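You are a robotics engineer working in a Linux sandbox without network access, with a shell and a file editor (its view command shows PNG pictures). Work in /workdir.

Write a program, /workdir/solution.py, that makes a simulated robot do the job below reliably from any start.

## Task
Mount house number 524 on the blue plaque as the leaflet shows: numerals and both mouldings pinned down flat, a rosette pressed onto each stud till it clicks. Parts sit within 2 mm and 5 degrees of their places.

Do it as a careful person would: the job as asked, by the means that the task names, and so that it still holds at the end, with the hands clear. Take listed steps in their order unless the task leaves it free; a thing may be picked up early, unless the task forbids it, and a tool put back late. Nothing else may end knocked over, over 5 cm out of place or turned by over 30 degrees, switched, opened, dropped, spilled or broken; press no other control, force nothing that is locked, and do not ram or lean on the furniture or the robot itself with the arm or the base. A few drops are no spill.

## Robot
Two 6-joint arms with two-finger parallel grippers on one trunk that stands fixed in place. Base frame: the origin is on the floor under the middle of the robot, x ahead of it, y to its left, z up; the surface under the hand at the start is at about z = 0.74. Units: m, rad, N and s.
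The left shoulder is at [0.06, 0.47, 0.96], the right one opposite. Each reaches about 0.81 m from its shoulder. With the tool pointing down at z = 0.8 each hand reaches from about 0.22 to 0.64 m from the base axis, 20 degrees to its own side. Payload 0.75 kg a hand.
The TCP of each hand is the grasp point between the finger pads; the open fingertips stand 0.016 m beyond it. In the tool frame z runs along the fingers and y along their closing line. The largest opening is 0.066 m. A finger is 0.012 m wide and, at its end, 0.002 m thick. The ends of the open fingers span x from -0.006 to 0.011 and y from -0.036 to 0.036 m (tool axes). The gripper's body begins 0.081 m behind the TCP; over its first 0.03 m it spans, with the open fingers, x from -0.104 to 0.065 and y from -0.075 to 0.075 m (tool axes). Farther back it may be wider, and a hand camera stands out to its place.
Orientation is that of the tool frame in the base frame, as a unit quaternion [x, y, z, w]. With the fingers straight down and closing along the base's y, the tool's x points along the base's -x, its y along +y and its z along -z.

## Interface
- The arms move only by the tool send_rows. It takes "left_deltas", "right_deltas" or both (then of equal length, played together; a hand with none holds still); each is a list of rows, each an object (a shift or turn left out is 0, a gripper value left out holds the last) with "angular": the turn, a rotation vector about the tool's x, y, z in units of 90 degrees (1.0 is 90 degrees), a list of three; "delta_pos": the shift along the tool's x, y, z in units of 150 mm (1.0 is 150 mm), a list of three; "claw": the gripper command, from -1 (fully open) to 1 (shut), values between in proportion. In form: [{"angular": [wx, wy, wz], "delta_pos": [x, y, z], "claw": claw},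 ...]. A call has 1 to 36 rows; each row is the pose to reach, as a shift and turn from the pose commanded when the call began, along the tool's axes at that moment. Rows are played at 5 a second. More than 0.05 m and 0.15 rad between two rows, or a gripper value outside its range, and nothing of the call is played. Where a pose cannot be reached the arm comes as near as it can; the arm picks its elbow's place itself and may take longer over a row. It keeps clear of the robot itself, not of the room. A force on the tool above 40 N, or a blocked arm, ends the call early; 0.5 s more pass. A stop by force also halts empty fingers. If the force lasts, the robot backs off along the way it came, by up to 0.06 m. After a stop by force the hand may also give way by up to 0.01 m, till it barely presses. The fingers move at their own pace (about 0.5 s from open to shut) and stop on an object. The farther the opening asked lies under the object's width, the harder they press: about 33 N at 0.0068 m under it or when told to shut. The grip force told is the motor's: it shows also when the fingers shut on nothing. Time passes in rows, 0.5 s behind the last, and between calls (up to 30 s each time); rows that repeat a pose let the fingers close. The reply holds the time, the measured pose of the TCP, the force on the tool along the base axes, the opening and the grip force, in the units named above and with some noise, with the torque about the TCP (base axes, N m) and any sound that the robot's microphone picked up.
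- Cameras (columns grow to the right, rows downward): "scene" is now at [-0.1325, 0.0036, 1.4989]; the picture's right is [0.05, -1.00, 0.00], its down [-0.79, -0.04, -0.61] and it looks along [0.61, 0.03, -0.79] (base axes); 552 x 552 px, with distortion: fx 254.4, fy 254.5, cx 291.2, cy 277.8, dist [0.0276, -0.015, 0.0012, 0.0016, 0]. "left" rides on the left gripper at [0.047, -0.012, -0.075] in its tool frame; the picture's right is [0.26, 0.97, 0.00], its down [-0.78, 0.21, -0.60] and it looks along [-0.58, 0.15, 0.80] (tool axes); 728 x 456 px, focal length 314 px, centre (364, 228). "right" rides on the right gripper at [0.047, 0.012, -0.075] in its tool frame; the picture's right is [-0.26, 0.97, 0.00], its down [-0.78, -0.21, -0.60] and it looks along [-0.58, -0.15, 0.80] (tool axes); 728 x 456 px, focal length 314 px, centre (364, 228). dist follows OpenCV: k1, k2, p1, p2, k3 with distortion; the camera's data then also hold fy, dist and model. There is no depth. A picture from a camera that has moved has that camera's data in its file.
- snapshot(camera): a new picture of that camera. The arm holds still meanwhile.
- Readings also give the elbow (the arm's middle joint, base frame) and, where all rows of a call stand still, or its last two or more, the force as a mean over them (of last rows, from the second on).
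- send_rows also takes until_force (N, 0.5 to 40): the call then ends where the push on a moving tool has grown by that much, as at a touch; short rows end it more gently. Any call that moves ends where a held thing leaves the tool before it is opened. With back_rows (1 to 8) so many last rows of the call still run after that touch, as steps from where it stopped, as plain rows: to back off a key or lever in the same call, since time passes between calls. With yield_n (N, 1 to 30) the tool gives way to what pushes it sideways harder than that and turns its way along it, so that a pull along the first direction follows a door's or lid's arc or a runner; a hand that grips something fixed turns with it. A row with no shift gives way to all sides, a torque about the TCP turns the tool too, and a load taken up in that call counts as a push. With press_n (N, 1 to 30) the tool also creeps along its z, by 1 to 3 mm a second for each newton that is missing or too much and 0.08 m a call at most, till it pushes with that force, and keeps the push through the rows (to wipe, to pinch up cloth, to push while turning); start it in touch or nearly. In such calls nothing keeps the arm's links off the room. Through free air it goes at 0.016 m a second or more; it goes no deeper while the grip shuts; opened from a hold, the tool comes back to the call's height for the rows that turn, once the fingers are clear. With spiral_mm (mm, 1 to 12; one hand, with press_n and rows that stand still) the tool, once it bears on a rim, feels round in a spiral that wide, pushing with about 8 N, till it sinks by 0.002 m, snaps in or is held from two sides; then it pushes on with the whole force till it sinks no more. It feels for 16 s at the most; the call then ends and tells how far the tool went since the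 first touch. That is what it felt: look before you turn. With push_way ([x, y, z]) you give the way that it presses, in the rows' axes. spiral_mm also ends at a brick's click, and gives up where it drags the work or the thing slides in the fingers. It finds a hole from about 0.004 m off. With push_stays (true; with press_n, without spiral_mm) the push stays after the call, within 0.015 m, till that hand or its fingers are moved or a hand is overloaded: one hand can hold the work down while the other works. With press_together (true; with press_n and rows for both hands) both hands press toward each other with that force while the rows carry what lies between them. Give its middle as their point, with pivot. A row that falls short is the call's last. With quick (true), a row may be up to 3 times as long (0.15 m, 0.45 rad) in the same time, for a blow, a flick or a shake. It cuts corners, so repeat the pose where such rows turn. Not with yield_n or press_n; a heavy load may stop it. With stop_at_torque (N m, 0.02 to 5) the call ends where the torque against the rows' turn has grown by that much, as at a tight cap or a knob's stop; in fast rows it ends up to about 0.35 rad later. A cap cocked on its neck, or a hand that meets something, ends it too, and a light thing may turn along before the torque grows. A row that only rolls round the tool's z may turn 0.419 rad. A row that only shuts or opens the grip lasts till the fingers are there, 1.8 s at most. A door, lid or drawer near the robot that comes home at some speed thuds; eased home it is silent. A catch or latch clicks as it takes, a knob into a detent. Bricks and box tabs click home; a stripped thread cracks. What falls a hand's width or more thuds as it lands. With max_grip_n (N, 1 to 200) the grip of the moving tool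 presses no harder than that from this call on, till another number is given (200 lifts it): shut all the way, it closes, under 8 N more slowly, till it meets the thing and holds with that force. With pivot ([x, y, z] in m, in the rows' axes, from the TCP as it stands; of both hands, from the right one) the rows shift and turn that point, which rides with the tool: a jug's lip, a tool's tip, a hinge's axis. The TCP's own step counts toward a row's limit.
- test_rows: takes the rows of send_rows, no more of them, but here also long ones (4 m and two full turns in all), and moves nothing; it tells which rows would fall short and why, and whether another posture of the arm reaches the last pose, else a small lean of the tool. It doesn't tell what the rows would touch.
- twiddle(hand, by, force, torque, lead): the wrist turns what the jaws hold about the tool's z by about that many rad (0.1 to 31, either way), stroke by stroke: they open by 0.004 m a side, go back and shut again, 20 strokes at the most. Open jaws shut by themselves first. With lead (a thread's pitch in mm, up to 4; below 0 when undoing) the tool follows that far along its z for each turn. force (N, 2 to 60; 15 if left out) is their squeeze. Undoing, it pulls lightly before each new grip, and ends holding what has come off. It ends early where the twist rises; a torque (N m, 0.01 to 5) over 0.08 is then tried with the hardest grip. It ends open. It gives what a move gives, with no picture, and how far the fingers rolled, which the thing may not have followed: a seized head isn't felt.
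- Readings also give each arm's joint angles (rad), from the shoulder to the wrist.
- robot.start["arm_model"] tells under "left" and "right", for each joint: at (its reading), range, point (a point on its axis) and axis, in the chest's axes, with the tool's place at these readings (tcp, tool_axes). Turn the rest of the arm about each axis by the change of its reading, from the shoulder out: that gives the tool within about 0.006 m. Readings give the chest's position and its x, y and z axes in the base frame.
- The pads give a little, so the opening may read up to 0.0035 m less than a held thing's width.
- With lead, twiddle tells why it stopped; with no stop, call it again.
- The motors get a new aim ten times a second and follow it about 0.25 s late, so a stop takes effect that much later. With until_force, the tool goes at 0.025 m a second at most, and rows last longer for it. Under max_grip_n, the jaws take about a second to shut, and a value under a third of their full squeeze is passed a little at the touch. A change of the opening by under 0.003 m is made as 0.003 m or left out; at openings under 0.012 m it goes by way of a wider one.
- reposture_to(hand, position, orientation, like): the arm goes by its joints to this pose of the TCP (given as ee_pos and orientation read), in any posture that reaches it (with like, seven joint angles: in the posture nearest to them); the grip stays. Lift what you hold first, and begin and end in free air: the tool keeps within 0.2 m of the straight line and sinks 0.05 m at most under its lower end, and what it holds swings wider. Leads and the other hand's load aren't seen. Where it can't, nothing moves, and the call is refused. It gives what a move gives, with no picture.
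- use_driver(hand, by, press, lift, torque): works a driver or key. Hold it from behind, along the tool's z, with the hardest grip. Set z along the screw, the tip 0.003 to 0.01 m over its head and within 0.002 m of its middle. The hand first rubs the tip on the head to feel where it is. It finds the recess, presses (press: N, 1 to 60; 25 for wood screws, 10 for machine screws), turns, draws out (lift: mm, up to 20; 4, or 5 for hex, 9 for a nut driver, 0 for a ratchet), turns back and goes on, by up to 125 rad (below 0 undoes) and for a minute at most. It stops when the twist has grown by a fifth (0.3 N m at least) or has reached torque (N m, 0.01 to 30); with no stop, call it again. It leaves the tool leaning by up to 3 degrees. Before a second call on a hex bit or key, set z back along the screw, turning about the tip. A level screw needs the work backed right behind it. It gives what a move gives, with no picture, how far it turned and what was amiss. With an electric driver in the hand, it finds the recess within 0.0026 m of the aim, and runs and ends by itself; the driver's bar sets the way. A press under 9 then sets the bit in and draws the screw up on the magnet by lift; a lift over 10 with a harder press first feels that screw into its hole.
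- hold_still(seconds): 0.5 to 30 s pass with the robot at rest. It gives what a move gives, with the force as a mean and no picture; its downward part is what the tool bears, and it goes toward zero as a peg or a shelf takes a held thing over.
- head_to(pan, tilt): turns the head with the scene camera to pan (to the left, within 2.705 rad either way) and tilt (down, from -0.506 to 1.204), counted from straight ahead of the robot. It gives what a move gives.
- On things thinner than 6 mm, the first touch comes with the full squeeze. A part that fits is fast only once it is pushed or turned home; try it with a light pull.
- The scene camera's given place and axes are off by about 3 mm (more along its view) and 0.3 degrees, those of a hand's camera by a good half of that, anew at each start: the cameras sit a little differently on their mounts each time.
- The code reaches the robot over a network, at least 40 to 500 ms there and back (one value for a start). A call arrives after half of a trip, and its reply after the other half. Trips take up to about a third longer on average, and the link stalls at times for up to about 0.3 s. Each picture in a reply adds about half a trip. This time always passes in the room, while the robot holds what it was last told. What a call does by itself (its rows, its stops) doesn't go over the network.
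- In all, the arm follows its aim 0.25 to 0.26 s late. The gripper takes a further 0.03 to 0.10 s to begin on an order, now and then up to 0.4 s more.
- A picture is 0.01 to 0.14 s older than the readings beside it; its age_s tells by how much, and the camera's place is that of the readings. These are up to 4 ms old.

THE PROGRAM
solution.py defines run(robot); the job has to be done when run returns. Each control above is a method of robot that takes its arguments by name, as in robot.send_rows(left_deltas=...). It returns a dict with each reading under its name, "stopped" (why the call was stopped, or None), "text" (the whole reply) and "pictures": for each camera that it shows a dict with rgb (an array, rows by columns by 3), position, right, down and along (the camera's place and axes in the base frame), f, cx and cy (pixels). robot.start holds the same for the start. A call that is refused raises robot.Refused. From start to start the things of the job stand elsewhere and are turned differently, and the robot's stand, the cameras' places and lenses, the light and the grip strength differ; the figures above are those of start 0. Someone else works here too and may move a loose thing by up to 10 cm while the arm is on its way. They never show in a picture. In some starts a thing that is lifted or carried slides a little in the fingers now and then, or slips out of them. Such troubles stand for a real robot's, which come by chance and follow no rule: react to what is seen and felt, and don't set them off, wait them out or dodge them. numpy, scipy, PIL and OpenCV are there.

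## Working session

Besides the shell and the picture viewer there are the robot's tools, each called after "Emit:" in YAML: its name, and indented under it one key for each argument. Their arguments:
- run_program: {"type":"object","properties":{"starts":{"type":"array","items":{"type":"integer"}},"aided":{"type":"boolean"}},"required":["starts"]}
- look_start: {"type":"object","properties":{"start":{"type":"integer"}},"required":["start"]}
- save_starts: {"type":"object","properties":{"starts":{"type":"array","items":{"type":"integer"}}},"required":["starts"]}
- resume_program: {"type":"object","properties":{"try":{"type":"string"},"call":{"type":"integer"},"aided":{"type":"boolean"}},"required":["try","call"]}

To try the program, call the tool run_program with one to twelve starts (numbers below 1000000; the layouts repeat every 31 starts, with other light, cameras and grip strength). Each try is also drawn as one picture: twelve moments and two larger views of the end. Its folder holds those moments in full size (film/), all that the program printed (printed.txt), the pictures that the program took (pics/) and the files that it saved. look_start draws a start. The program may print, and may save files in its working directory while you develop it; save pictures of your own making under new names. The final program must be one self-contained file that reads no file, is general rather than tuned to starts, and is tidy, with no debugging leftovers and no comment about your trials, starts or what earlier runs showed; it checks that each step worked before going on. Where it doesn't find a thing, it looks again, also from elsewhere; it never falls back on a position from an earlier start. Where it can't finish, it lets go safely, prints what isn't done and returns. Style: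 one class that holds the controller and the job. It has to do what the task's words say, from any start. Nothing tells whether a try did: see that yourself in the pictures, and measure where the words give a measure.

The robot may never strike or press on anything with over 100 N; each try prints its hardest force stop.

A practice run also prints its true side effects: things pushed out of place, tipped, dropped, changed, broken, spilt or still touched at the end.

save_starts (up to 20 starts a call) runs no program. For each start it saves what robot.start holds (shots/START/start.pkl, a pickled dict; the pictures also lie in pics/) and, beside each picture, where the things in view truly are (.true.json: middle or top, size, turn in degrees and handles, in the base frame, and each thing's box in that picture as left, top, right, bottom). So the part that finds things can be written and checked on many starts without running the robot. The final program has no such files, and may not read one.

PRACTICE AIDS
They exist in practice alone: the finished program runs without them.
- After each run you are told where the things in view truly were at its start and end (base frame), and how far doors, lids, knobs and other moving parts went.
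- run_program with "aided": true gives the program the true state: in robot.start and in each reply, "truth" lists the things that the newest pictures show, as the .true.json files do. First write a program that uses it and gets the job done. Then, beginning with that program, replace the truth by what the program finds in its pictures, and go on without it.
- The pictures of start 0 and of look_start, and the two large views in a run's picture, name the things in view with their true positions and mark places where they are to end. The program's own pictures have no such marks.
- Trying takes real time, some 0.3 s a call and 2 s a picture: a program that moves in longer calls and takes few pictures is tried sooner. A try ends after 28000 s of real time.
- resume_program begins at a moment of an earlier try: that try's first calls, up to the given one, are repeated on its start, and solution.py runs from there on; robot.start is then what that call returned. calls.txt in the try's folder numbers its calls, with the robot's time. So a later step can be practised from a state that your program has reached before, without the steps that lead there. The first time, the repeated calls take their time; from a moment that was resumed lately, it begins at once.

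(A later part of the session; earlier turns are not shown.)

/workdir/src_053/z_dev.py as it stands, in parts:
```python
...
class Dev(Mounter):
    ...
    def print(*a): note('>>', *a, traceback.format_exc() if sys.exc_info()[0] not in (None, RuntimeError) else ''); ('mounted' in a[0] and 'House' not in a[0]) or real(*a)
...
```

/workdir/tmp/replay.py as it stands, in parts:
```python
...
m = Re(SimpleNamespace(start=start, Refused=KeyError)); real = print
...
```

View /workdir/tmp/m.png

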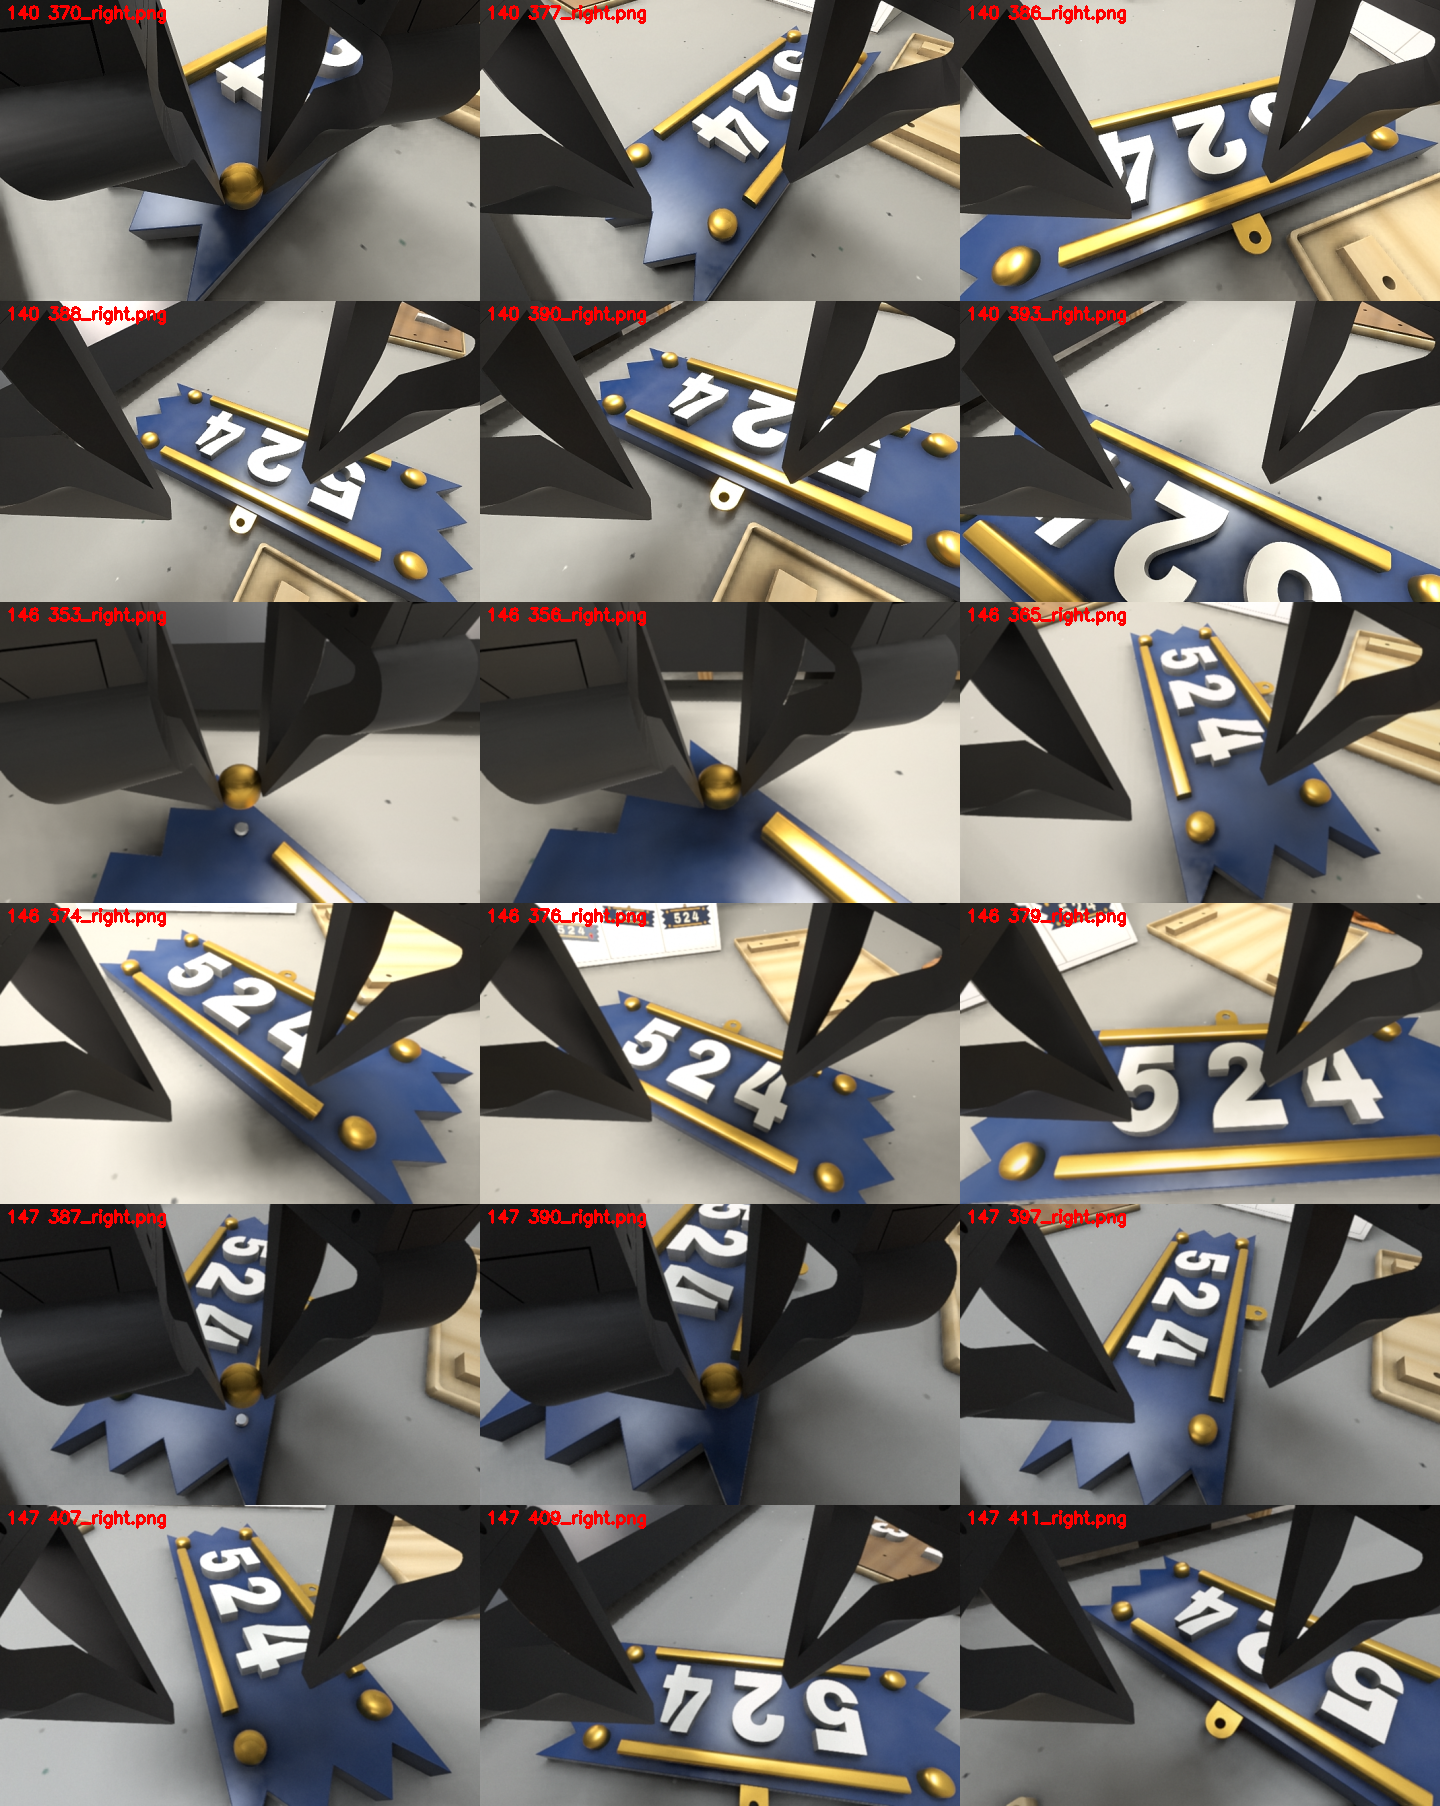

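Emit:
run_program:
  starts: [149,150,151,152,153,154,155,156,157,158,159,160]

```text
start 149: the program ran to its end; ended at 685 s after 355 calls; force stops 0; side effects: none; picture: runs/054_start149/film.png
truly, at the start (base frame, m): blue house plaque middle [0.46, 0.041, 0.752], turned 150.0 degrees; numeral five middle [0.597, 0.272, 0.755], turned -87.0 degrees; numeral two middle [0.485, 0.302, 0.755], turned -87.0 degrees; numeral four middle [0.588, 0.428, 0.755], turned -87.0 degrees; gold moulding middle [0.562, -0.311, 0.755], turned -4.0 degrees; gold moulding middle [0.558, -0.366, 0.755], turned -4.0 degrees; gold rosette middle [0.466, -0.434, 0.75], turned 86.0 degrees; gold rosette middle [0.524, -0.439, 0.75], turned 86.0 degrees; gold rosette middle [0.582, -0.443, 0.75], turned 86.0 degrees; gold rosette middle [0.64, -0.447, 0.75], turned 86.0 degrees; trim tray middle [0.557, -0.381, 0.747], turned -94.0 degrees; orange t-shirt middle [0.497, -0.64, 0.775], its own corners (two of the hem, then the upper outer ends) [[0.416, -0.635, 0.742], [0.492, -0.617, 0.741], [0.513, -0.738, 0.741], [0.436, -0.567, 0.743]], the middle of its top edge [0.589, -0.693, 0.742], 17% lying open; numeral three middle [0.481, 0.385, 0.755], turned -87.0 degrees; numeral tray middle [0.538, 0.347, 0.747], turned -87.0 degrees
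truly, at the end (base frame, m): blue house plaque middle [0.352, -0.059, 0.752], turned 114.0 degrees; numeral five middle [0.391, -0.118, 0.76], turned 115.0 degrees; numeral two middle [0.362, -0.054, 0.76], turned 115.0 degrees; numeral four middle [0.334, 0.01, 0.76], turned 114.0 degrees; gold moulding middle [0.409, -0.034, 0.76], turned 114.0 degrees; gold moulding middle [0.316, -0.075, 0.76], turned 114.0 degrees; gold rosette middle [0.378, -0.201, 0.765], turned 149.0 degrees; gold rosette middle [0.462, -0.163, 0.765], turned 88.0 degrees; gold rosette middle [0.263, 0.055, 0.765], turned -149.0 degrees; gold rosette middle [0.347, 0.092, 0.765], turned 149.0 degrees; orange t-shirt middle [0.497, -0.64, 0.775], its own corners (two of the hem, then the upper outer ends) [[0.416, -0.635, 0.742], [0.492, -0.617, 0.741], [0.513, -0.738, 0.741], [0.436, -0.567, 0.743]], the middle of its top edge [0.589, -0.693, 0.742], 17% lying open; numeral three middle [0.48, 0.385, 0.755], turned -87.0 degrees; trim tray middle [0.557, -0.378, 0.747], turned -94.0 degrees; numeral tray middle [0.538, 0.347, 0.747], turned -87.0 degrees; numeral seven middle [0.593, 0.35, 0.755], turned -87.0 degrees
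numeral 5: mounted
numeral 2: mounted
numeral 4: mounted
lower moulding: mounted
upper moulding: mounted
lower right rosette: mounted
upper right rosette: mounted
lower left rosette: mounted
upper left rosette: mounted
House number 524 is mounted.

start 150: the program ran to its end; ended at 539 s after 309 calls; force stops 0; side effects: none; picture: runs/054_start150/film.png
truly, at the start (base frame, m): blue house plaque middle [0.493, 0.089, 0.752], turned -161.0 degrees; numeral five middle [0.64, 0.355, 0.755], turned -66.0 degrees; numeral two middle [0.525, 0.342, 0.755], turned -66.0 degrees; numeral four middle [0.576, 0.497, 0.755], turned -66.0 degrees; gold moulding middle [0.62, -0.169, 0.755], turned 6.0 degrees; gold moulding middle [0.625, -0.224, 0.755], turned 6.0 degrees; gold rosette middle [0.546, -0.308, 0.75], turned 96.0 degrees; gold rosette middle [0.604, -0.302, 0.75], turned 96.0 degrees; gold rosette middle [0.662, -0.296, 0.75], turned 96.0 degrees; gold rosette middle [0.719, -0.29, 0.75], turned 96.0 degrees; trim tray middle [0.627, -0.239, 0.747], turned -84.0 degrees; numeral three middle [0.491, 0.419, 0.755], turned -66.0 degrees; orange t-shirt middle [0.547, -0.49, 0.775], its own corners (two of the hem, then the upper outer ends) [[0.467, -0.485, 0.742], [0.542, -0.467, 0.741], [0.564, -0.588, 0.741], [0.486, -0.417, 0.743]], the middle of its top edge [0.639, -0.542, 0.742], 17% lying open; numeral tray middle [0.558, 0.403, 0.747], turned -66.0 degrees
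truly, at the end (base frame, m): blue house plaque middle [0.407, -0.098, 0.752], turned -145.0 degrees; numeral five middle [0.458, -0.048, 0.76], turned -145.0 degrees; numeral two middle [0.401, -0.088, 0.76], turned -145.0 degrees; numeral four middle [0.344, -0.129, 0.76], turned -145.0 degrees; gold moulding middle [0.371, -0.047, 0.76], turned 35.0 degrees; gold moulding middle [0.43, -0.13, 0.76], turned 35.0 degrees; gold rosette middle [0.26, -0.131, 0.765], turned 140.0 degrees; gold rosette middle [0.541, -0.045, 0.765], turned 110.0 degrees; gold rosette middle [0.313, -0.207, 0.765], turned 20.0 degrees; gold rosette middle [0.488, 0.03, 0.765], turned 133.0 degrees; numeral three middle [0.491, 0.419, 0.755], turned -66.0 degrees; orange t-shirt middle [0.547, -0.49, 0.775], its own corners (two of the hem, then the upper outer ends) [[0.467, -0.485, 0.742], [0.542, -0.467, 0.741], [0.564, -0.588, 0.741], [0.486, -0.417, 0.743]], the middle of its top edge [0.639, -0.542, 0.742], 17% lying open; numeral tray middle [0.558, 0.403, 0.747], turned -66.0 degrees; numeral seven middle [0.608, 0.426, 0.755], turned -66.0 degrees; trim tray middle [0.626, -0.238, 0.747], turned -84.0 degrees
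numeral 5: mounted
numeral 2: mounted
numeral 4: mounted
lower moulding: mounted
upper moulding: mounted
lower left rosette: mounted
upper left rosette: mounted
lower right rosette: mounted
upper right rosette: mounted
House number 524 is mounted.

start 151: the program ran to its end; ended at 957 s after 493 calls; force stops 0; side effects: none; picture: runs/054_start151/film.png
truly, at the start (base frame, m): blue house plaque middle [0.493, 0.054, 0.752], turned 19.0 degrees; numeral five middle [0.592, 0.322, 0.755], turned -111.0 degrees; numeral two middle [0.502, 0.395, 0.755], turned -111.0 degrees; numeral four middle [0.648, 0.468, 0.755], turned -111.0 degrees; gold moulding middle [0.599, -0.281, 0.755], turned 2.0 degrees; gold moulding middle [0.601, -0.336, 0.755], turned 2.0 degrees; gold rosette middle [0.517, -0.414, 0.75], turned 92.0 degrees; gold rosette middle [0.575, -0.412, 0.75], turned 92.0 degrees; gold rosette middle [0.633, -0.41, 0.75], turned 92.0 degrees; gold rosette middle [0.69, -0.408, 0.75], turned 92.0 degrees; trim tray middle [0.601, -0.351, 0.747], turned -88.0 degrees; orange t-shirt middle [0.547, -0.59, 0.775], its own corners (two of the hem, then the upper outer ends) [[0.466, -0.585, 0.742], [0.542, -0.567, 0.741], [0.563, -0.688, 0.741], [0.486, -0.517, 0.743]], the middle of its top edge [0.639, -0.643, 0.742], 17% lying open
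truly, at the end (base frame, m): blue house plaque middle [0.363, 0.003, 0.752], turned 105.0 degrees; numeral five middle [0.392, -0.061, 0.76], turned 105.0 degrees; numeral two middle [0.375, 0.006, 0.76], turned 104.0 degrees; numeral four middle [0.357, 0.074, 0.76], turned 104.0 degrees; gold moulding middle [0.325, -0.007, 0.76], turned 105.0 degrees; gold moulding middle [0.424, 0.019, 0.76], turned 104.0 degrees; gold rosette middle [0.295, 0.13, 0.765], turned 85.0 degrees; gold rosette middle [0.384, 0.153, 0.765], turned 172.0 degrees; gold rosette middle [0.365, -0.141, 0.765], turned 115.0 degrees; gold rosette middle [0.454, -0.118, 0.765], turned 115.0 degrees; orange t-shirt middle [0.547, -0.59, 0.775], its own corners (two of the hem, then the upper outer ends) [[0.466, -0.585, 0.742], [0.542, -0.567, 0.741], [0.563, -0.688, 0.741], [0.486, -0.517, 0.743]], the middle of its top edge [0.639, -0.643, 0.742], 17% lying open; numeral three middle [0.532, 0.474, 0.755], turned -111.0 degrees; numeral tray middle [0.568, 0.415, 0.747], turned -111.0 degrees; numeral seven middle [0.62, 0.395, 0.755], turned -111.0 degrees; trim tray middle [0.6, -0.354, 0.747], turned -89.0 degrees
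numeral 5: mounted
numeral 2: mounted
numeral 4: mounted
upper moulding: mounted
lower moulding: stopped in row 8 (right hand): the held thing left the tool; the commanded pose is now the measured one; trying again
lower moulding: mounted
lower right rosette: mounted
upper right rosette: mounted
lower left rosette: mounted
upper left rosette: mounted
upper moulding: mounted
House number 524 is mounted.

start 152: the program ran to its end; ended at 784 s after 399 calls; force stops 0; side effects: none; picture: runs/054_start152/film.png
truly, at the start (base frame, m): blue house plaque middle [0.502, -0.047, 0.752], turned 179.0 degrees; numeral five middle [0.579, 0.245, 0.755], turned -88.0 degrees; numeral two middle [0.468, 0.276, 0.755], turned -88.0 degrees; numeral four middle [0.574, 0.4, 0.755], turned -88.0 degrees; gold moulding middle [0.574, -0.311, 0.755], turned 2.0 degrees; gold moulding middle [0.576, -0.366, 0.755], turned 2.0 degrees; gold rosette middle [0.492, -0.445, 0.75], turned 92.0 degrees; gold rosette middle [0.55, -0.442, 0.75], turned 92.0 degrees; gold rosette middle [0.608, -0.44, 0.75], turned 92.0 degrees; gold rosette middle [0.666, -0.438, 0.75], turned 92.0 degrees; numeral three middle [0.465, 0.36, 0.755], turned -88.0 degrees; trim tray middle [0.576, -0.381, 0.747], turned -88.0 degrees; numeral tray middle [0.522, 0.32, 0.747], turned -88.0 degrees; numeral seven middle [0.577, 0.323, 0.755], turned -88.0 degrees; orange t-shirt middle [0.497, -0.64, 0.775], its own corners (two of the hem, then the upper outer ends) [[0.416, -0.635, 0.742], [0.492, -0.617, 0.741], [0.513, -0.738, 0.741], [0.436, -0.567, 0.743]], the middle of its top edge [0.589, -0.693, 0.742], 17% lying open
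truly, at the end (base frame, m): blue house plaque middle [0.404, -0.113, 0.752], turned 159.0 degrees; numeral five middle [0.474, -0.126, 0.76], turned 159.0 degrees; numeral two middle [0.408, -0.101, 0.76], turned 159.0 degrees; numeral four middle [0.343, -0.077, 0.76], turned 159.0 degrees; gold moulding middle [0.426, -0.054, 0.76], turned -21.0 degrees; gold moulding middle [0.39, -0.149, 0.76], turned -21.0 degrees; gold rosette middle [0.261, -0.096, 0.765], turned 142.0 degrees; gold rosette middle [0.293, -0.009, 0.765], turned 171.0 degrees; gold rosette middle [0.523, -0.194, 0.765], turned 143.0 degrees; gold rosette middle [0.555, -0.108, 0.765], turned 136.0 degrees; orange t-shirt middle [0.497, -0.64, 0.775], its own corners (two of the hem, then the upper outer ends) [[0.416, -0.635, 0.742], [0.492, -0.617, 0.741], [0.513, -0.738, 0.741], [0.436, -0.567, 0.743]], the middle of its top edge [0.589, -0.693, 0.742], 17% lying open; numeral three middle [0.465, 0.36, 0.755], turned -88.0 degrees; trim tray middle [0.576, -0.381, 0.747], turned -88.0 degrees; numeral tray middle [0.522, 0.32, 0.747], turned -88.0 degrees; numeral seven middle [0.577, 0.323, 0.755], turned -88.0 degrees
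numeral 5: mounted
numeral 2: mounted
numeral 4: mounted
lower moulding: mounted
upper moulding: stopped in row 7 (right hand): the held thing left the tool; the commanded pose is now the measured one; trying again
upper moulding: mounted
lower left rosette: mounted
upper left rosette: mounted
lower right rosette: mounted
upper right rosette: mounted
House number 524 is mounted.

start 153: the program ran to its end; ended at 722 s after 418 calls; force stops 0; side effects: none; picture: runs/054_start153/film.png
truly, at the start (base frame, m): blue house plaque middle [0.467, -0.07, 0.752], turned -32.0 degrees; numeral five middle [0.538, 0.203, 0.755], turned -114.0 degrees; numeral two middle [0.452, 0.281, 0.755], turned -114.0 degrees; numeral four middle [0.601, 0.346, 0.755], turned -114.0 degrees; gold moulding middle [0.597, -0.366, 0.755], turned -6.0 degrees; gold moulding middle [0.591, -0.42, 0.755], turned -6.0 degrees; gold rosette middle [0.497, -0.486, 0.75], turned 84.0 degrees; gold rosette middle [0.555, -0.492, 0.75], turned 84.0 degrees; gold rosette middle [0.613, -0.498, 0.75], turned 84.0 degrees; gold rosette middle [0.67, -0.504, 0.75], turned 84.0 degrees; numeral tray middle [0.519, 0.297, 0.747], turned -114.0 degrees; numeral seven middle [0.569, 0.275, 0.755], turned -114.0 degrees; trim tray middle [0.59, -0.435, 0.747], turned -96.0 degrees; numeral three middle [0.486, 0.357, 0.755], turned -114.0 degrees
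truly, at the end (base frame, m): blue house plaque middle [0.402, -0.096, 0.752], turned -63.0 degrees; numeral five middle [0.36, -0.04, 0.76], turned -62.0 degrees; numeral two middle [0.392, -0.102, 0.76], turned -63.0 degrees; numeral four middle [0.424, -0.164, 0.76], turned -63.0 degrees; gold moulding middle [0.438, -0.078, 0.76], turned 117.0 degrees; gold moulding middle [0.347, -0.125, 0.76], turned 117.0 degrees; gold rosette middle [0.415, -0.247, 0.765], turned 31.0 degrees; gold rosette middle [0.497, -0.205, 0.765], turned 60.0 degrees; gold rosette middle [0.287, 0.001, 0.765], turned 140.0 degrees; gold rosette middle [0.369, 0.044, 0.765], turned 140.0 degrees; orange t-shirt middle [0.497, -0.69, 0.775], its own corners (two of the hem, then the upper outer ends) [[0.416, -0.685, 0.742], [0.492, -0.667, 0.741], [0.513, -0.788, 0.741], [0.436, -0.617, 0.743]], the middle of its top edge [0.589, -0.743, 0.742], 17% lying open; numeral three middle [0.485, 0.357, 0.755], turned -114.0 degrees; trim tray middle [0.591, -0.44, 0.747], turned -96.0 degrees; numeral tray middle [0.519, 0.297, 0.747], turned -114.0 degrees; numeral seven middle [0.569, 0.275, 0.755], turned -114.0 degrees
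numeral 5: mounted
numeral 2: mounted
numeral 4: mounted
upper moulding: mounted
lower moulding: mounted
upper left rosette: mounted
lower left rosette: mounted
upper right rosette: mounted
lower right rosette: mounted
House number 524 is mounted.

start 154: the program ran to its end; ended at 670 s after 354 calls; force stops 0; side effects: none; picture: runs/054_start154/film.png
truly, at the start (base frame, m): blue house plaque middle [0.486, -0.039, 0.752], turned 24.0 degrees; numeral five middle [0.666, 0.248, 0.755], turned -88.0 degrees; numeral two middle [0.554, 0.279, 0.755], turned -88.0 degrees; numeral four middle [0.659, 0.403, 0.755], turned -88.0 degrees; gold moulding middle [0.607, -0.317, 0.755], turned 10.0 degrees; gold moulding middle [0.616, -0.372, 0.755], turned 10.0 degrees; gold rosette middle [0.543, -0.46, 0.75], turned 100.0 degrees; gold rosette middle [0.6, -0.45, 0.75], turned 100.0 degrees; gold rosette middle [0.657, -0.441, 0.75], turned 100.0 degrees; gold rosette middle [0.714, -0.431, 0.75], turned 100.0 degrees; orange t-shirt middle [0.547, -0.64, 0.775], its own corners (two of the hem, then the upper outer ends) [[0.466, -0.635, 0.742], [0.542, -0.617, 0.741], [0.563, -0.738, 0.741], [0.486, -0.567, 0.743]], the middle of its top edge [0.639, -0.693, 0.742], 17% lying open
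truly, at the end (base frame, m): blue house plaque middle [0.415, -0.076, 0.752], turned 25.0 degrees; numeral five middle [0.357, -0.117, 0.76], turned 25.0 degrees; numeral two middle [0.42, -0.087, 0.76], turned 25.0 degrees; numeral four middle [0.483, -0.057, 0.76], turned 25.0 degrees; gold moulding middle [0.399, -0.04, 0.76], turned 25.0 degrees; gold moulding middle [0.442, -0.133, 0.76], turned 25.0 degrees; gold rosette middle [0.313, -0.188, 0.765], turned 163.0 degrees; gold rosette middle [0.274, -0.105, 0.765], turned 163.0 degrees; gold rosette middle [0.567, -0.069, 0.765], turned 133.0 degrees; gold rosette middle [0.528, 0.014, 0.765], turned 164.0 degrees; orange t-shirt middle [0.547, -0.64, 0.775], its own corners (two of the hem, then the upper outer ends) [[0.466, -0.635, 0.742], [0.542, -0.617, 0.741], [0.563, -0.738, 0.741], [0.486, -0.567, 0.743]], the middle of its top edge [0.639, -0.693, 0.742], 17% lying open; numeral three middle [0.551, 0.363, 0.755], turned -88.0 degrees; trim tray middle [0.618, -0.387, 0.747], turned -80.0 degrees; numeral tray middle [0.607, 0.323, 0.747], turned -88.0 degrees; numeral seven middle [0.662, 0.326, 0.755], turned -88.0 degrees
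numeral 5: mounted
numeral 2: mounted
numeral 4: mounted
upper moulding: mounted
lower moulding: mounted
upper right rosette: mounted
lower right rosette: mounted
upper left rosette: mounted
lower left rosette: mounted
House number 524 is mounted.

start 155: the program ran to its end; ended at 657 s after 369 calls; force stops 0; side effects: none; picture: runs/054_start155/film.png
truly, at the start (base frame, m): blue house plaque middle [0.549, 0.036, 0.752], turned 90.0 degrees; numeral five middle [0.551, 0.316, 0.755], turned -99.0 degrees; numeral two middle [0.448, 0.369, 0.755], turned -99.0 degrees; numeral four middle [0.575, 0.47, 0.755], turned -99.0 degrees; gold moulding middle [0.567, -0.276, 0.755], turned 9.0 degrees; gold moulding middle [0.575, -0.331, 0.755], turned 9.0 degrees; gold rosette middle [0.5, -0.418, 0.75], turned 99.0 degrees; gold rosette middle [0.558, -0.409, 0.75], turned 99.0 degrees; gold rosette middle [0.615, -0.4, 0.75], turned 99.0 degrees; gold rosette middle [0.673, -0.392, 0.75], turned 99.0 degrees; trim tray middle [0.578, -0.345, 0.747], turned -81.0 degrees; orange t-shirt middle [0.497, -0.59, 0.775], its own corners (two of the hem, then the upper outer ends) [[0.416, -0.585, 0.742], [0.492, -0.567, 0.741], [0.513, -0.688, 0.741], [0.436, -0.517, 0.743]], the middle of its top edge [0.589, -0.643, 0.742], 17% lying open
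truly, at the end (base frame, m): blue house plaque middle [0.303, -0.071, 0.752], turned 80.0 degrees; numeral five middle [0.302, -0.142, 0.76], turned 80.0 degrees; numeral two middle [0.315, -0.073, 0.76], turned 80.0 degrees; numeral four middle [0.328, -0.004, 0.76], turned 80.0 degrees; gold moulding middle [0.365, -0.082, 0.76], turned 80.0 degrees; gold moulding middle [0.265, -0.064, 0.76], turned 80.0 degrees; gold rosette middle [0.245, -0.203, 0.765], turned -144.0 degrees; gold rosette middle [0.335, -0.219, 0.765], turned 156.0 degrees; gold rosette middle [0.295, 0.073, 0.765], turned 178.0 degrees; gold rosette middle [0.385, 0.056, 0.765], turned 149.0 degrees; orange t-shirt middle [0.497, -0.59, 0.775], its own corners (two of the hem, then the upper outer ends) [[0.416, -0.585, 0.742], [0.492, -0.567, 0.741], [0.513, -0.688, 0.741], [0.436, -0.517, 0.743]], the middle of its top edge [0.589, -0.643, 0.742], 17% lying open; numeral three middle [0.461, 0.452, 0.755], turned -99.0 degrees; numeral tray middle [0.509, 0.402, 0.747], turned -99.0 degrees; numeral seven middle [0.563, 0.393, 0.755], turned -99.0 degrees; trim tray middle [0.578, -0.345, 0.747], turned -81.0 degrees
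numeral 5: mounted
numeral 2: mounted
numeral 4: mounted
lower moulding: mounted
upper moulding: mounted
lower right rosette: mounted
upper right rosette: mounted
lower left rosette: mounted
upper left rosette: mounted
House number 524 is mounted.

start 156: the program ran to its end; ended at 864 s after 426 calls; force stops 0; side effects: none; picture: runs/054_start156/film.png
truly, at the start (base frame, m): blue house plaque middle [0.485, -0.022, 0.752], turned 167.0 degrees; numeral five middle [0.608, 0.274, 0.755], turned -94.0 degrees; numeral two middle [0.501, 0.319, 0.755], turned -94.0 degrees; numeral four middle [0.62, 0.43, 0.755], turned -94.0 degrees; gold moulding middle [0.55, -0.302, 0.755], turned 2.0 degrees; gold moulding middle [0.552, -0.357, 0.755], turned 2.0 degrees; gold rosette middle [0.468, -0.435, 0.75], turned 92.0 degrees; gold rosette middle [0.526, -0.433, 0.75], turned 92.0 degrees; gold rosette middle [0.584, -0.43, 0.75], turned 92.0 degrees; gold rosette middle [0.642, -0.428, 0.75], turned 92.0 degrees; trim tray middle [0.553, -0.372, 0.747], turned -88.0 degrees
truly, at the end (base frame, m): blue house plaque middle [0.414, -0.12, 0.752], turned 177.0 degrees; numeral five middle [0.485, -0.112, 0.76], turned 177.0 degrees; numeral two middle [0.415, -0.107, 0.76], turned 177.0 degrees; numeral four middle [0.345, -0.104, 0.76], turned 177.0 degrees; gold moulding middle [0.418, -0.057, 0.76], turned -3.0 degrees; gold moulding middle [0.412, -0.158, 0.76], turned -3.0 degrees; gold rosette middle [0.273, -0.146, 0.765], turned 157.0 degrees; gold rosette middle [0.278, -0.054, 0.765], turned 128.0 degrees; gold rosette middle [0.552, -0.162, 0.765], turned 130.0 degrees; gold rosette middle [0.557, -0.07, 0.765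], turned 127.0 degrees; orange t-shirt middle [0.497, -0.64, 0.775], its own corners (two of the hem, then the upper outer ends) [[0.417, -0.635, 0.742], [0.492, -0.617, 0.741], [0.514, -0.738, 0.741], [0.437, -0.567, 0.743]], the middle of its top edge [0.589, -0.692, 0.742], 17% lying open; numeral three middle [0.507, 0.402, 0.755], turned -94.0 degrees; trim tray middle [0.553, -0.372, 0.747], turned -88.0 degrees; numeral tray middle [0.559, 0.356, 0.747], turned -94.0 degrees; numeral seven middle [0.614, 0.352, 0.755], turned -94.0 degrees
numeral 5: stopped in row 9 (left hand): the held thing left the tool; the commanded pose is now the measured one; trying again
numeral 5: mounted
numeral 2: mounted
numeral 4: mounted
lower moulding: mounted
upper moulding: mounted
lower left rosette: mounted
upper left rosette: mounted
lower right rosette: mounted
upper right rosette: mounted
House number 524 is mounted.

start 157: the program ran to its end; ended at 626 s after 354 calls; force stops 0; side effects: none; picture: runs/054_start157/film.png
truly, at the start (base frame, m): blue house plaque middle [0.441, 0.062, 0.752], turned 144.0 degrees; numeral five middle [0.571, 0.343, 0.755], turned -93.0 degrees; numeral two middle [0.463, 0.385, 0.755], turned -93.0 degrees; numeral four middle [0.579, 0.499, 0.755], turned -93.0 degrees; gold moulding middle [0.567, -0.208, 0.755], turned -5.0 degrees; gold moulding middle [0.561, -0.263, 0.755], turned -5.0 degrees; gold rosette middle [0.468, -0.329, 0.75], turned 85.0 degrees; gold rosette middle [0.526, -0.335, 0.75], turned 85.0 degrees; gold rosette middle [0.583, -0.34, 0.75], turned 85.0 degrees; gold rosette middle [0.641, -0.345, 0.75], turned 85.0 degrees; trim tray middle [0.56, -0.278, 0.747],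 turned -95.0 degrees; orange t-shirt middle [0.497, -0.54, 0.775], its own corners (two of the hem, then the upper outer ends) [[0.417, -0.535, 0.742], [0.492, -0.517, 0.741], [0.514, -0.638, 0.741], [0.436, -0.467, 0.743]], the middle of its top edge [0.589, -0.592, 0.742], 17% lying open
truly, at the end (base frame, m): blue house plaque middle [0.412, -0.077, 0.752], turned 175.0 degrees; numeral five middle [0.483, -0.071, 0.76], turned 176.0 degrees; numeral two middle [0.413, -0.065, 0.76], turned 175.0 degrees; numeral four middle [0.343, -0.06, 0.76], turned 175.0 degrees; gold moulding middle [0.417, -0.014, 0.76], turned -5.0 degrees; gold moulding middle [0.409, -0.116, 0.76], turned -5.0 degrees; gold rosette middle [0.27, -0.1, 0.765], turned 119.0 degrees; gold rosette middle [0.278, -0.008, 0.765], turned 119.0 degrees; gold rosette middle [0.549, -0.123, 0.765], turned 90.0 degrees; gold rosette middle [0.557, -0.031, 0.765], turned 141.0 degrees; orange t-shirt middle [0.497, -0.54, 0.775], its own corners (two of the hem, then the upper outer ends) [[0.417, -0.535, 0.742], [0.492, -0.517, 0.741], [0.514, -0.638, 0.741], [0.436, -0.467, 0.743]], the middle of its top edge [0.589, -0.592, 0.742], 17% lying open; numeral three middle [0.468, 0.469, 0.755], turned -93.0 degrees; numeral tray middle [0.52, 0.424, 0.747], turned -93.0 degrees; numeral seven middle [0.575, 0.421, 0.755], turned -93.0 degrees; trim tray middle [0.56, -0.277, 0.747], turned -95.0 degrees
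numeral 5: mounted
numeral 2: mounted
numeral 4: mounted
lower moulding: mounted
upper moulding: mounted
lower left rosette: mounted
upper left rosette: mounted
lower right rosette: mounted
upper right rosette: mounted
House number 524 is mounted.

start 158: the program ran to its end; ended at 695 s after 336 calls; force stops 0; side effects: none; picture: runs/054_start158/film.png
truly, at the start (base frame, m): blue house plaque middle [0.521, 0.086, 0.752], turned -90.0 degrees; numeral five middle [0.622, 0.358, 0.755], turned -84.0 degrees; numeral two middle [0.508, 0.381, 0.755], turned -84.0 degrees; numeral four middle [0.605, 0.513, 0.755], turned -84.0 degrees; gold moulding middle [0.577, -0.225, 0.755], turned 6.0 degrees; gold moulding middle [0.582, -0.28, 0.755], turned 6.0 degrees; gold rosette middle [0.503, -0.363, 0.75], turned 96.0 degrees; gold rosette middle [0.561, -0.357, 0.75], turned 96.0 degrees; gold rosette middle [0.618, -0.352, 0.75], turned 96.0 degrees; gold rosette middle [0.676, -0.346, 0.75], turned 96.0 degrees; trim tray middle [0.584, -0.295, 0.747], turned -84.0 degrees
truly, at the end (base frame, m): blue house plaque middle [0.35, -0.084, 0.752], turned -111.0 degrees; numeral five middle [0.365, -0.015, 0.76], turned -111.0 degrees; numeral two middle [0.34, -0.08, 0.76], turned -111.0 degrees; numeral four middle [0.315, -0.145, 0.76], turned -111.0 degrees; gold moulding middle [0.387, -0.098, 0.76], turned 69.0 degrees; gold moulding middle [0.292, -0.062, 0.76], turned 69.0 degrees; gold rosette middle [0.247, -0.194, 0.765], turned -67.0 degrees; gold rosette middle [0.332, -0.227, 0.765], turned -37.0 degrees; gold rosette middle [0.347, 0.067, 0.765], turned 143.0 degrees; gold rosette middle [0.432, 0.034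, 0.765], turned 142.0 degrees; orange t-shirt middle [0.497, -0.54, 0.775], its own corners (two of the hem, then the upper outer ends) [[0.417, -0.535, 0.742], [0.492, -0.517, 0.741], [0.514, -0.638, 0.741], [0.436, -0.467, 0.743]], the middle of its top edge [0.589, -0.592, 0.742], 17% lying open; numeral three middle [0.499, 0.465, 0.755], turned -84.0 degrees; numeral tray middle [0.558, 0.429, 0.747], turned -84.0 degrees; numeral seven middle [0.613, 0.435, 0.755], turned -84.0 degrees; trim tray middle [0.583, -0.297, 0.747], turned -85.0 degrees
numeral 5: mounted
numeral 2: mounted
numeral 4: mounted
upper moulding: mounted
lower moulding: mounted
upper left rosette: mounted
lower left rosette: mounted
upper right rosette: mounted
lower right rosette: mounted
House number 524 is mounted.

start 159: the program ran to its end; ended at 619 s after 362 calls; force stops 0; side effects: none; picture: runs/054_start159/film.png
truly, at the start (base frame, m): blue house plaque middle [0.54, -0.002, 0.752], turned 166.0 degrees; numeral five middle [0.657, 0.277, 0.755], turned -72.0 degrees; numeral two middle [0.541, 0.278, 0.755], turned -72.0 degrees; numeral four middle [0.609, 0.426, 0.755], turned -72.0 degrees; gold moulding middle [0.59, -0.278, 0.755], turned 10.0 degrees; gold moulding middle [0.6, -0.332, 0.755], turned 10.0 degrees; gold rosette middle [0.527, -0.421, 0.75], turned 100.0 degrees; gold rosette middle [0.584, -0.411, 0.75], turned 100.0 degrees; gold rosette middle [0.641, -0.401, 0.75], turned 100.0 degrees; gold rosette middle [0.698, -0.39, 0.75], turned 100.0 degrees; trim tray middle [0.602, -0.347, 0.747], turned -80.0 degrees; orange t-shirt middle [0.547, -0.64, 0.775], its own corners (two of the hem, then the upper outer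 ends) [[0.466, -0.635, 0.742], [0.542, -0.617, 0.741], [0.563, -0.738, 0.741], [0.486, -0.567, 0.743]], the middle of its top edge [0.639, -0.693, 0.742], 17% lying open
truly, at the end (base frame, m): blue house plaque middle [0.407, -0.108, 0.752], turned -177.0 degrees; numeral five middle [0.477, -0.093, 0.76], turned -177.0 degrees; numeral two middle [0.407, -0.096, 0.76], turned -178.0 degrees; numeral four middle [0.337, -0.1, 0.76], turned -177.0 degrees; gold moulding middle [0.405, -0.045, 0.76], turned 3.0 degrees; gold moulding middle [0.41, -0.147, 0.76], turned 3.0 degrees; gold rosette middle [0.269, -0.149, 0.765], turned 172.0 degrees; gold rosette middle [0.265, -0.057, 0.765], turned -173.0 degrees; orange t-shirt middle [0.547, -0.64, 0.775], its own corners (two of the hem, then the upper outer ends) [[0.466, -0.635, 0.742], [0.542, -0.617, 0.741], [0.563, -0.738, 0.741], [0.486, -0.567, 0.743]], the middle of its top edge [0.639, -0.693, 0.742], 17% lying open; numeral three middle [0.515, 0.358, 0.755], turned -72.0 degrees; numeral tray middle [0.58, 0.335, 0.747], turned -72.0 degrees; trim tray middle [0.601, -0.348, 0.747], turned -80.0 degrees; numeral seven middle [0.632, 0.352, 0.755], turned -72.0 degrees
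numeral 5: mounted
numeral 2: mounted
numeral 4: mounted
lower moulding: mounted
upper moulding: mounted
lower left rosette: mounted
upper left rosette: mounted
lower right rosette: mounted
upper right rosette: mounted
House number 524 is mounted.

start 160: the program ran to its end; ended at 623 s after 339 calls; force stops 0; side effects: none; picture: runs/054_start160/film.png
truly, at the start (base frame, m): blue house plaque middle [0.489, -0.048, 0.752], turned 176.0 degrees; numeral five middle [0.651, 0.271, 0.755], turned -80.0 degrees; numeral two middle [0.536, 0.288, 0.755], turned -80.0 degrees; numeral four middle [0.624, 0.425, 0.755], turned -80.0 degrees; gold moulding middle [0.577, -0.3, 0.755], turned 13.0 degrees; gold moulding middle [0.589, -0.354, 0.755], turned 13.0 degrees; gold rosette middle [0.521, -0.446, 0.75], turned 103.0 degrees; gold rosette middle [0.578, -0.433, 0.75], turned 103.0 degrees; gold rosette middle [0.634, -0.421, 0.75], turned 103.0 degrees; gold rosette middle [0.691, -0.408, 0.75], turned 103.0 degrees; trim tray middle [0.593, -0.369, 0.747], turned -77.0 degrees; orange t-shirt middle [0.547, -0.64, 0.775], its own corners (two of the hem, then the upper outer ends) [[0.466, -0.635, 0.742], [0.542, -0.617, 0.741], [0.563, -0.738, 0.741], [0.486, -0.567, 0.743]], the middle of its top edge [0.639, -0.693, 0.742], 17% lying open; numeral three middle [0.522, 0.37, 0.755], turned -80.0 degrees
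truly, at the end (base frame, m): blue house plaque middle [0.423, -0.072, 0.752], turned 176.0 degrees; numeral five middle [0.494, -0.065, 0.76], turned 176.0 degrees; numeral two middle [0.424, -0.06, 0.76], turned 176.0 degrees; numeral four middle [0.354, -0.055, 0.76], turned 176.0 degrees; gold moulding middle [0.428, -0.009, 0.76], turned -4.0 degrees; gold moulding middle [0.42, -0.111, 0.76], turned -4.0 degrees; gold rosette middle [0.281, -0.096, 0.765], turned 168.0 degrees; gold rosette middle [0.288, -0.004, 0.765], turned 167.0 degrees; orange t-shirt middle [0.547, -0.64, 0.775], its own corners (two of the hem, then the upper outer ends) [[0.466, -0.635, 0.742], [0.542, -0.617, 0.741], [0.563, -0.738, 0.741], [0.486, -0.567, 0.743]], the middle of its top edge [0.639, -0.693, 0.742], 17% lying open; numeral three middle [0.522, 0.37, 0.755], turned -80.0 degrees; trim tray middle [0.593, -0.369, 0.747], turned -77.0 degrees; numeral tray middle [0.584, 0.338, 0.747], turned -80.0 degrees; numeral seven middle [0.638, 0.348, 0.755], turned -80.0 degrees
numeral 5: mounted
numeral 2: mounted
numeral 4: mounted
lower moulding: mounted
upper moulding: mounted
lower left rosette: mounted
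upper left rosette: mounted
lower right rosette: mounted
upper right rosette: mounted
House number 524 is mounted.
```

```bash
cd /workdir; cat tmp/replay.py; python3 - <<'E'
import cv2,glob,os,numpy as np
rows=[]
for s in (159,160):
    fs=sorted([f for f in glob.glob(f'runs/054_start{s}/pics/*right.png')],key=lambda f:int(os.path.basename(f).split('_')[0]))[-3:]
    ims=[]
    for f in fs:
        im=cv2.resize(cv2.imread(f)[::-1,::-1],None,fx=.66,fy=.66,interpolation=cv2.INTER_AREA); cv2.putText(im,f'{s} '+os.path.basename(f),(6,18),0,.55,(0,0,255),2); ims.append(im)
    rows+= [np.hstack(ims)]
cv2.imwrite('tmp/m.png',np.vstack(rows))
E
grep -c . runs/054_start151/calls.txt; ls runs/054_start151/pics | grep -c png
```

```text
"""replay a final-build run from its snapshots: python3 replay.py RUN_startS [last call] [slip calls...]; RSRC env = program text"""
import sys, glob, os, json, pickle
run = sys.argv[1]; last = int(sys.argv[2]); slips = [int(x) for x in sys.argv[3:]]
D = f'/workdir/runs/{run}'
exec(open(os.environ.get('RSRC', D + '/solution.py')).read()); exec(open('/workdir/src/z_dev.py').read().split('def run(robot)')[0])
calls = [l.split() for l in open(D + '/calls.txt')]
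snaps = [int(c[0]) for c in calls if c[3] == 'snapshot']
pics = sorted((p for p in glob.glob(D + '/pics/*.png') if not os.path.basename(p).startswith('000')), key=lambda f: int(os.path.basename(f).split('_')[0]))
def picture(p): return dict(json.load(open(p[:-4] + '.json')), rgb=cv2.imread(p)[:, :, ::-1].copy())
start = pickle.load(open(f'/workdir/shots/{D.split("start")[1]}/start.pkl', 'rb'))
class Stop(BaseException): pass
CUR = [0]; KEPT = {}
def note(*a): LOG.append(f'{CUR[0]:4d} ' + ' '.join(str(x) for x in a))
class Base(Mounter):
    def joints(m, arm):
        if not hasattr(arm, 'q'): arm.q = Mounter.joints(m, arm); arm.g = FULL_OPEN
        return arm.q.copy()
    def gap(m, arm): m.joints(arm); return arm.g
    def push(m, arm): return 0.0
    def get_in_step(m, arm): arm.in_step = True
    def send(m, arm, commands, opening=None):
        arm.parked = False
        if opening is not None:
            arm.g = opening; f = sys._getframe(2)
            if opening == 0 and f.f_code.co_name == 'take_hold': arm.g = f.f_locals['width']
            if opening == 0 and f.f_code.co_name == 'drag': arm.g = STUD_WIDTH
    def follow(m, arm, path, opening=None, force=0, **k):
        if arm.load and CUR[0] in slips: slips.remove(CUR[0]); arm.g = 0.0; raise RuntimeError('slip')
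        m.send(arm, None, opening); arm.q = np.array(path[-1]); arm.command = arm.q - m.droop(arm, arm.q)
        if force > 10: m.snapped = True
    def look(m, camera):
        if not snaps or snaps[0] > last: raise Stop
        CUR[0] = snaps.pop(0); f = pics.pop(0); assert camera in f, (camera, f, CUR[0]); p = picture(f); arm = m.arms.get(camera)
        if arm:
            T = m.told_camera(p) @ inverse(arm.told_mount); q = m.solve(arm, T, m.rough_joints(arm, T)); d = mm(inverse(m.forward(arm, arm.q)[0]) @ m.forward(arm, q)[0])
            if np.abs(d).max() > 12: note('   DEVIATES', d)
            arm.q = q
        v = m.make_view(camera, p)
        KEPT[CUR[0]] = dict(file=f, q=arm and arm.q, gap=arm and arm.g, state=m.state.copy(), spread=m.spread.copy(), done=[s.done for s in m.steps], cur=getattr(m, 'cur', None), load=arm and arm.load and {k: v for k, v in vars(arm.load).items() if k != 'part'}, trays=dict(m.trays))
        return v
    def choose_grip(m, arm, step, lying):
        tool = m.true_tool(arm, m.solve(arm, m.told_camera(json.load(open(pics[1][:-4] + '.json'))) @ inverse(arm.told_mount), m.rough_joints(arm, m.told_camera(json.load(open(pics[1][:-4] + '.json'))) @ inverse(arm.told_mount))))
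        return int(np.argmin([np.linalg.norm(twist(inverse(raised(lying @ g, 0.02)) @ tool) * [1, 1, 1, .1, .1, .1]) for g in step.part.grips]))
class Re(Dev, Base): pass
m = Re(SimpleNamespace(start=start, Refused=KeyError)); real = print
def print(*a): note('>>', *a)
try: m.work()
except Stop: pass
except Exception: note(traceback.format_exc())
open(D + '/notes.txt', 'w').write('\n'.join(LOG) + '\n'); pickle.dump(KEPT, open(D + '/kept.pkl', 'wb'))
493
130
```

View /workdir/tmp/m.png

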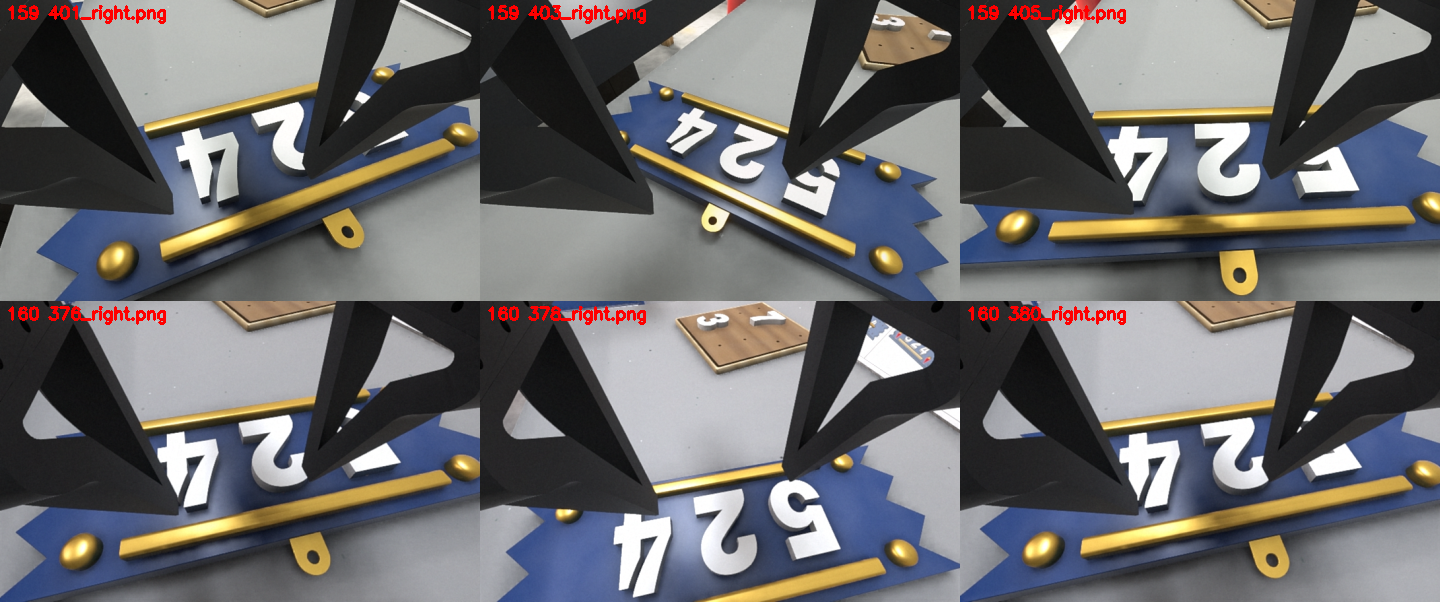

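Emit:
save_starts:
  starts: [151]

```text
shots/151: start.pkl, pics/000_scene.true.json, pics/000_right.true.json, pics/000_left.true.json
```

```bash
cd /workdir; python3 - <<'E'
import cv2,glob,os,numpy as np
D='runs/054_start151'
calls=[l.split() for l in open(D+'/calls.txt')]; snaps=[int(c[0]) for c in calls if c[3]=='snapshot']
pics=sorted((p for p in glob.glob(D+'/pics/*.png') if not os.path.basename(p).startswith('000')),key=lambda f:int(os.path.basename(f).split('_')[0]))
print([(s,os.path.basename(p)[-9]) for s,p in zip(snaps,pics)])
sel=list(zip(snaps,pics))[-21:-6]
ims=[]
for s,f in sel:
    im=cv2.resize(cv2.imread(f)[::-1,::-1],(480,301),interpolation=cv2.INTER_AREA); cv2.putText(im,f'{s} '+os.path.basename(f),(6,18),0,.55,(0,0,255),2); ims.append(im)
cv2.imwrite('tmp/m.png',np.vstack([np.hstack(ims[i:i+3]) for i in range(0,15,3)]))
E
```

```text
[(5, 's'), (7, '_'), (9, '_'), (11, '_'), (13, '_'), (15, '_'), (18, '_'), (27, '_'), (30, '_'), (33, '_'), (37, '_'), (39, '_'), (42, '_'), (46, '_'), (51, '_'), (53, '_'), (56, '_'), (59, '_'), (63, '_'), (65, '_'), (68, '_'), (74, '_'), (79, '_'), (81, '_'), (84, '_'), (93, '_'), (97, '_'), (100, '_'), (104, '_'), (107, '_'), (110, '_'), (114, '_'), (119, '_'), (123, 'r'), (126, 'r'), (128, 'r'), (130, 'r'), (132, 'r'), (136, '_'), (145, '_'), (150, 'r'), (160, 'r'), (162, 'r'), (165, 'r'), (169, 'r'), (172, 'r'), (175, 'r'), (180, 'r'), (182, 'r'), (185, 'r'), (191, 'r'), (196, 'r'), (198, 'r'), (200, 'r'), (203, 'r'), (207, 'r'), (213, 'r'), (216, 'r'), (219, 'r'), (223, 'r'), (225, 'r'), (228, 'r'), (233, 'r'), (235, 'r'), (238, 'r'), (244, 'r'), (246, 'r'), (249, 'r'), (255, 'r'), (260, 'r'), (262, 'r'), (266, '_'), (276, '_'), (280, 'r'), (284, 'r'), (287, 'r'), (291, 'r'), (294, 'r'), (297, 'r'), (305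, 'r'), (313, 'r'), (315, 'r'), (318, 'r'), (321, 'r'), (325, 'r'), (328, 'r'), (331, 'r'), (339, 'r'), (348, 'r'), (350, 'r'), (352, 'r'), (355, 'r'), (366, 'r'), (369, 'r'), (372, 'r'), (377, 'r'), (379, 'r'), (381, 'r'), (385, 'r'), (393, 'r'), (402, 'r'), (404, 'r'), (406, 'r'), (409, 'r'), (412, 'r'), (416, 'r'), (419, 'r'), (422, 'r'), (425, 'r'), (428, 'r'), (436, 'r'), (444, 'r'), (446, 'r'), (448, 'r'), (450, 'r'), (452, 'r'), (454, 'r'), (457, 'r'), (461, 'r'), (464, 'r'), (472, 'r'), (474, 'r'), (477, 'r'), (481, 'r'), (486, 'r'), (488, 'r'), (490, 'r')]
```

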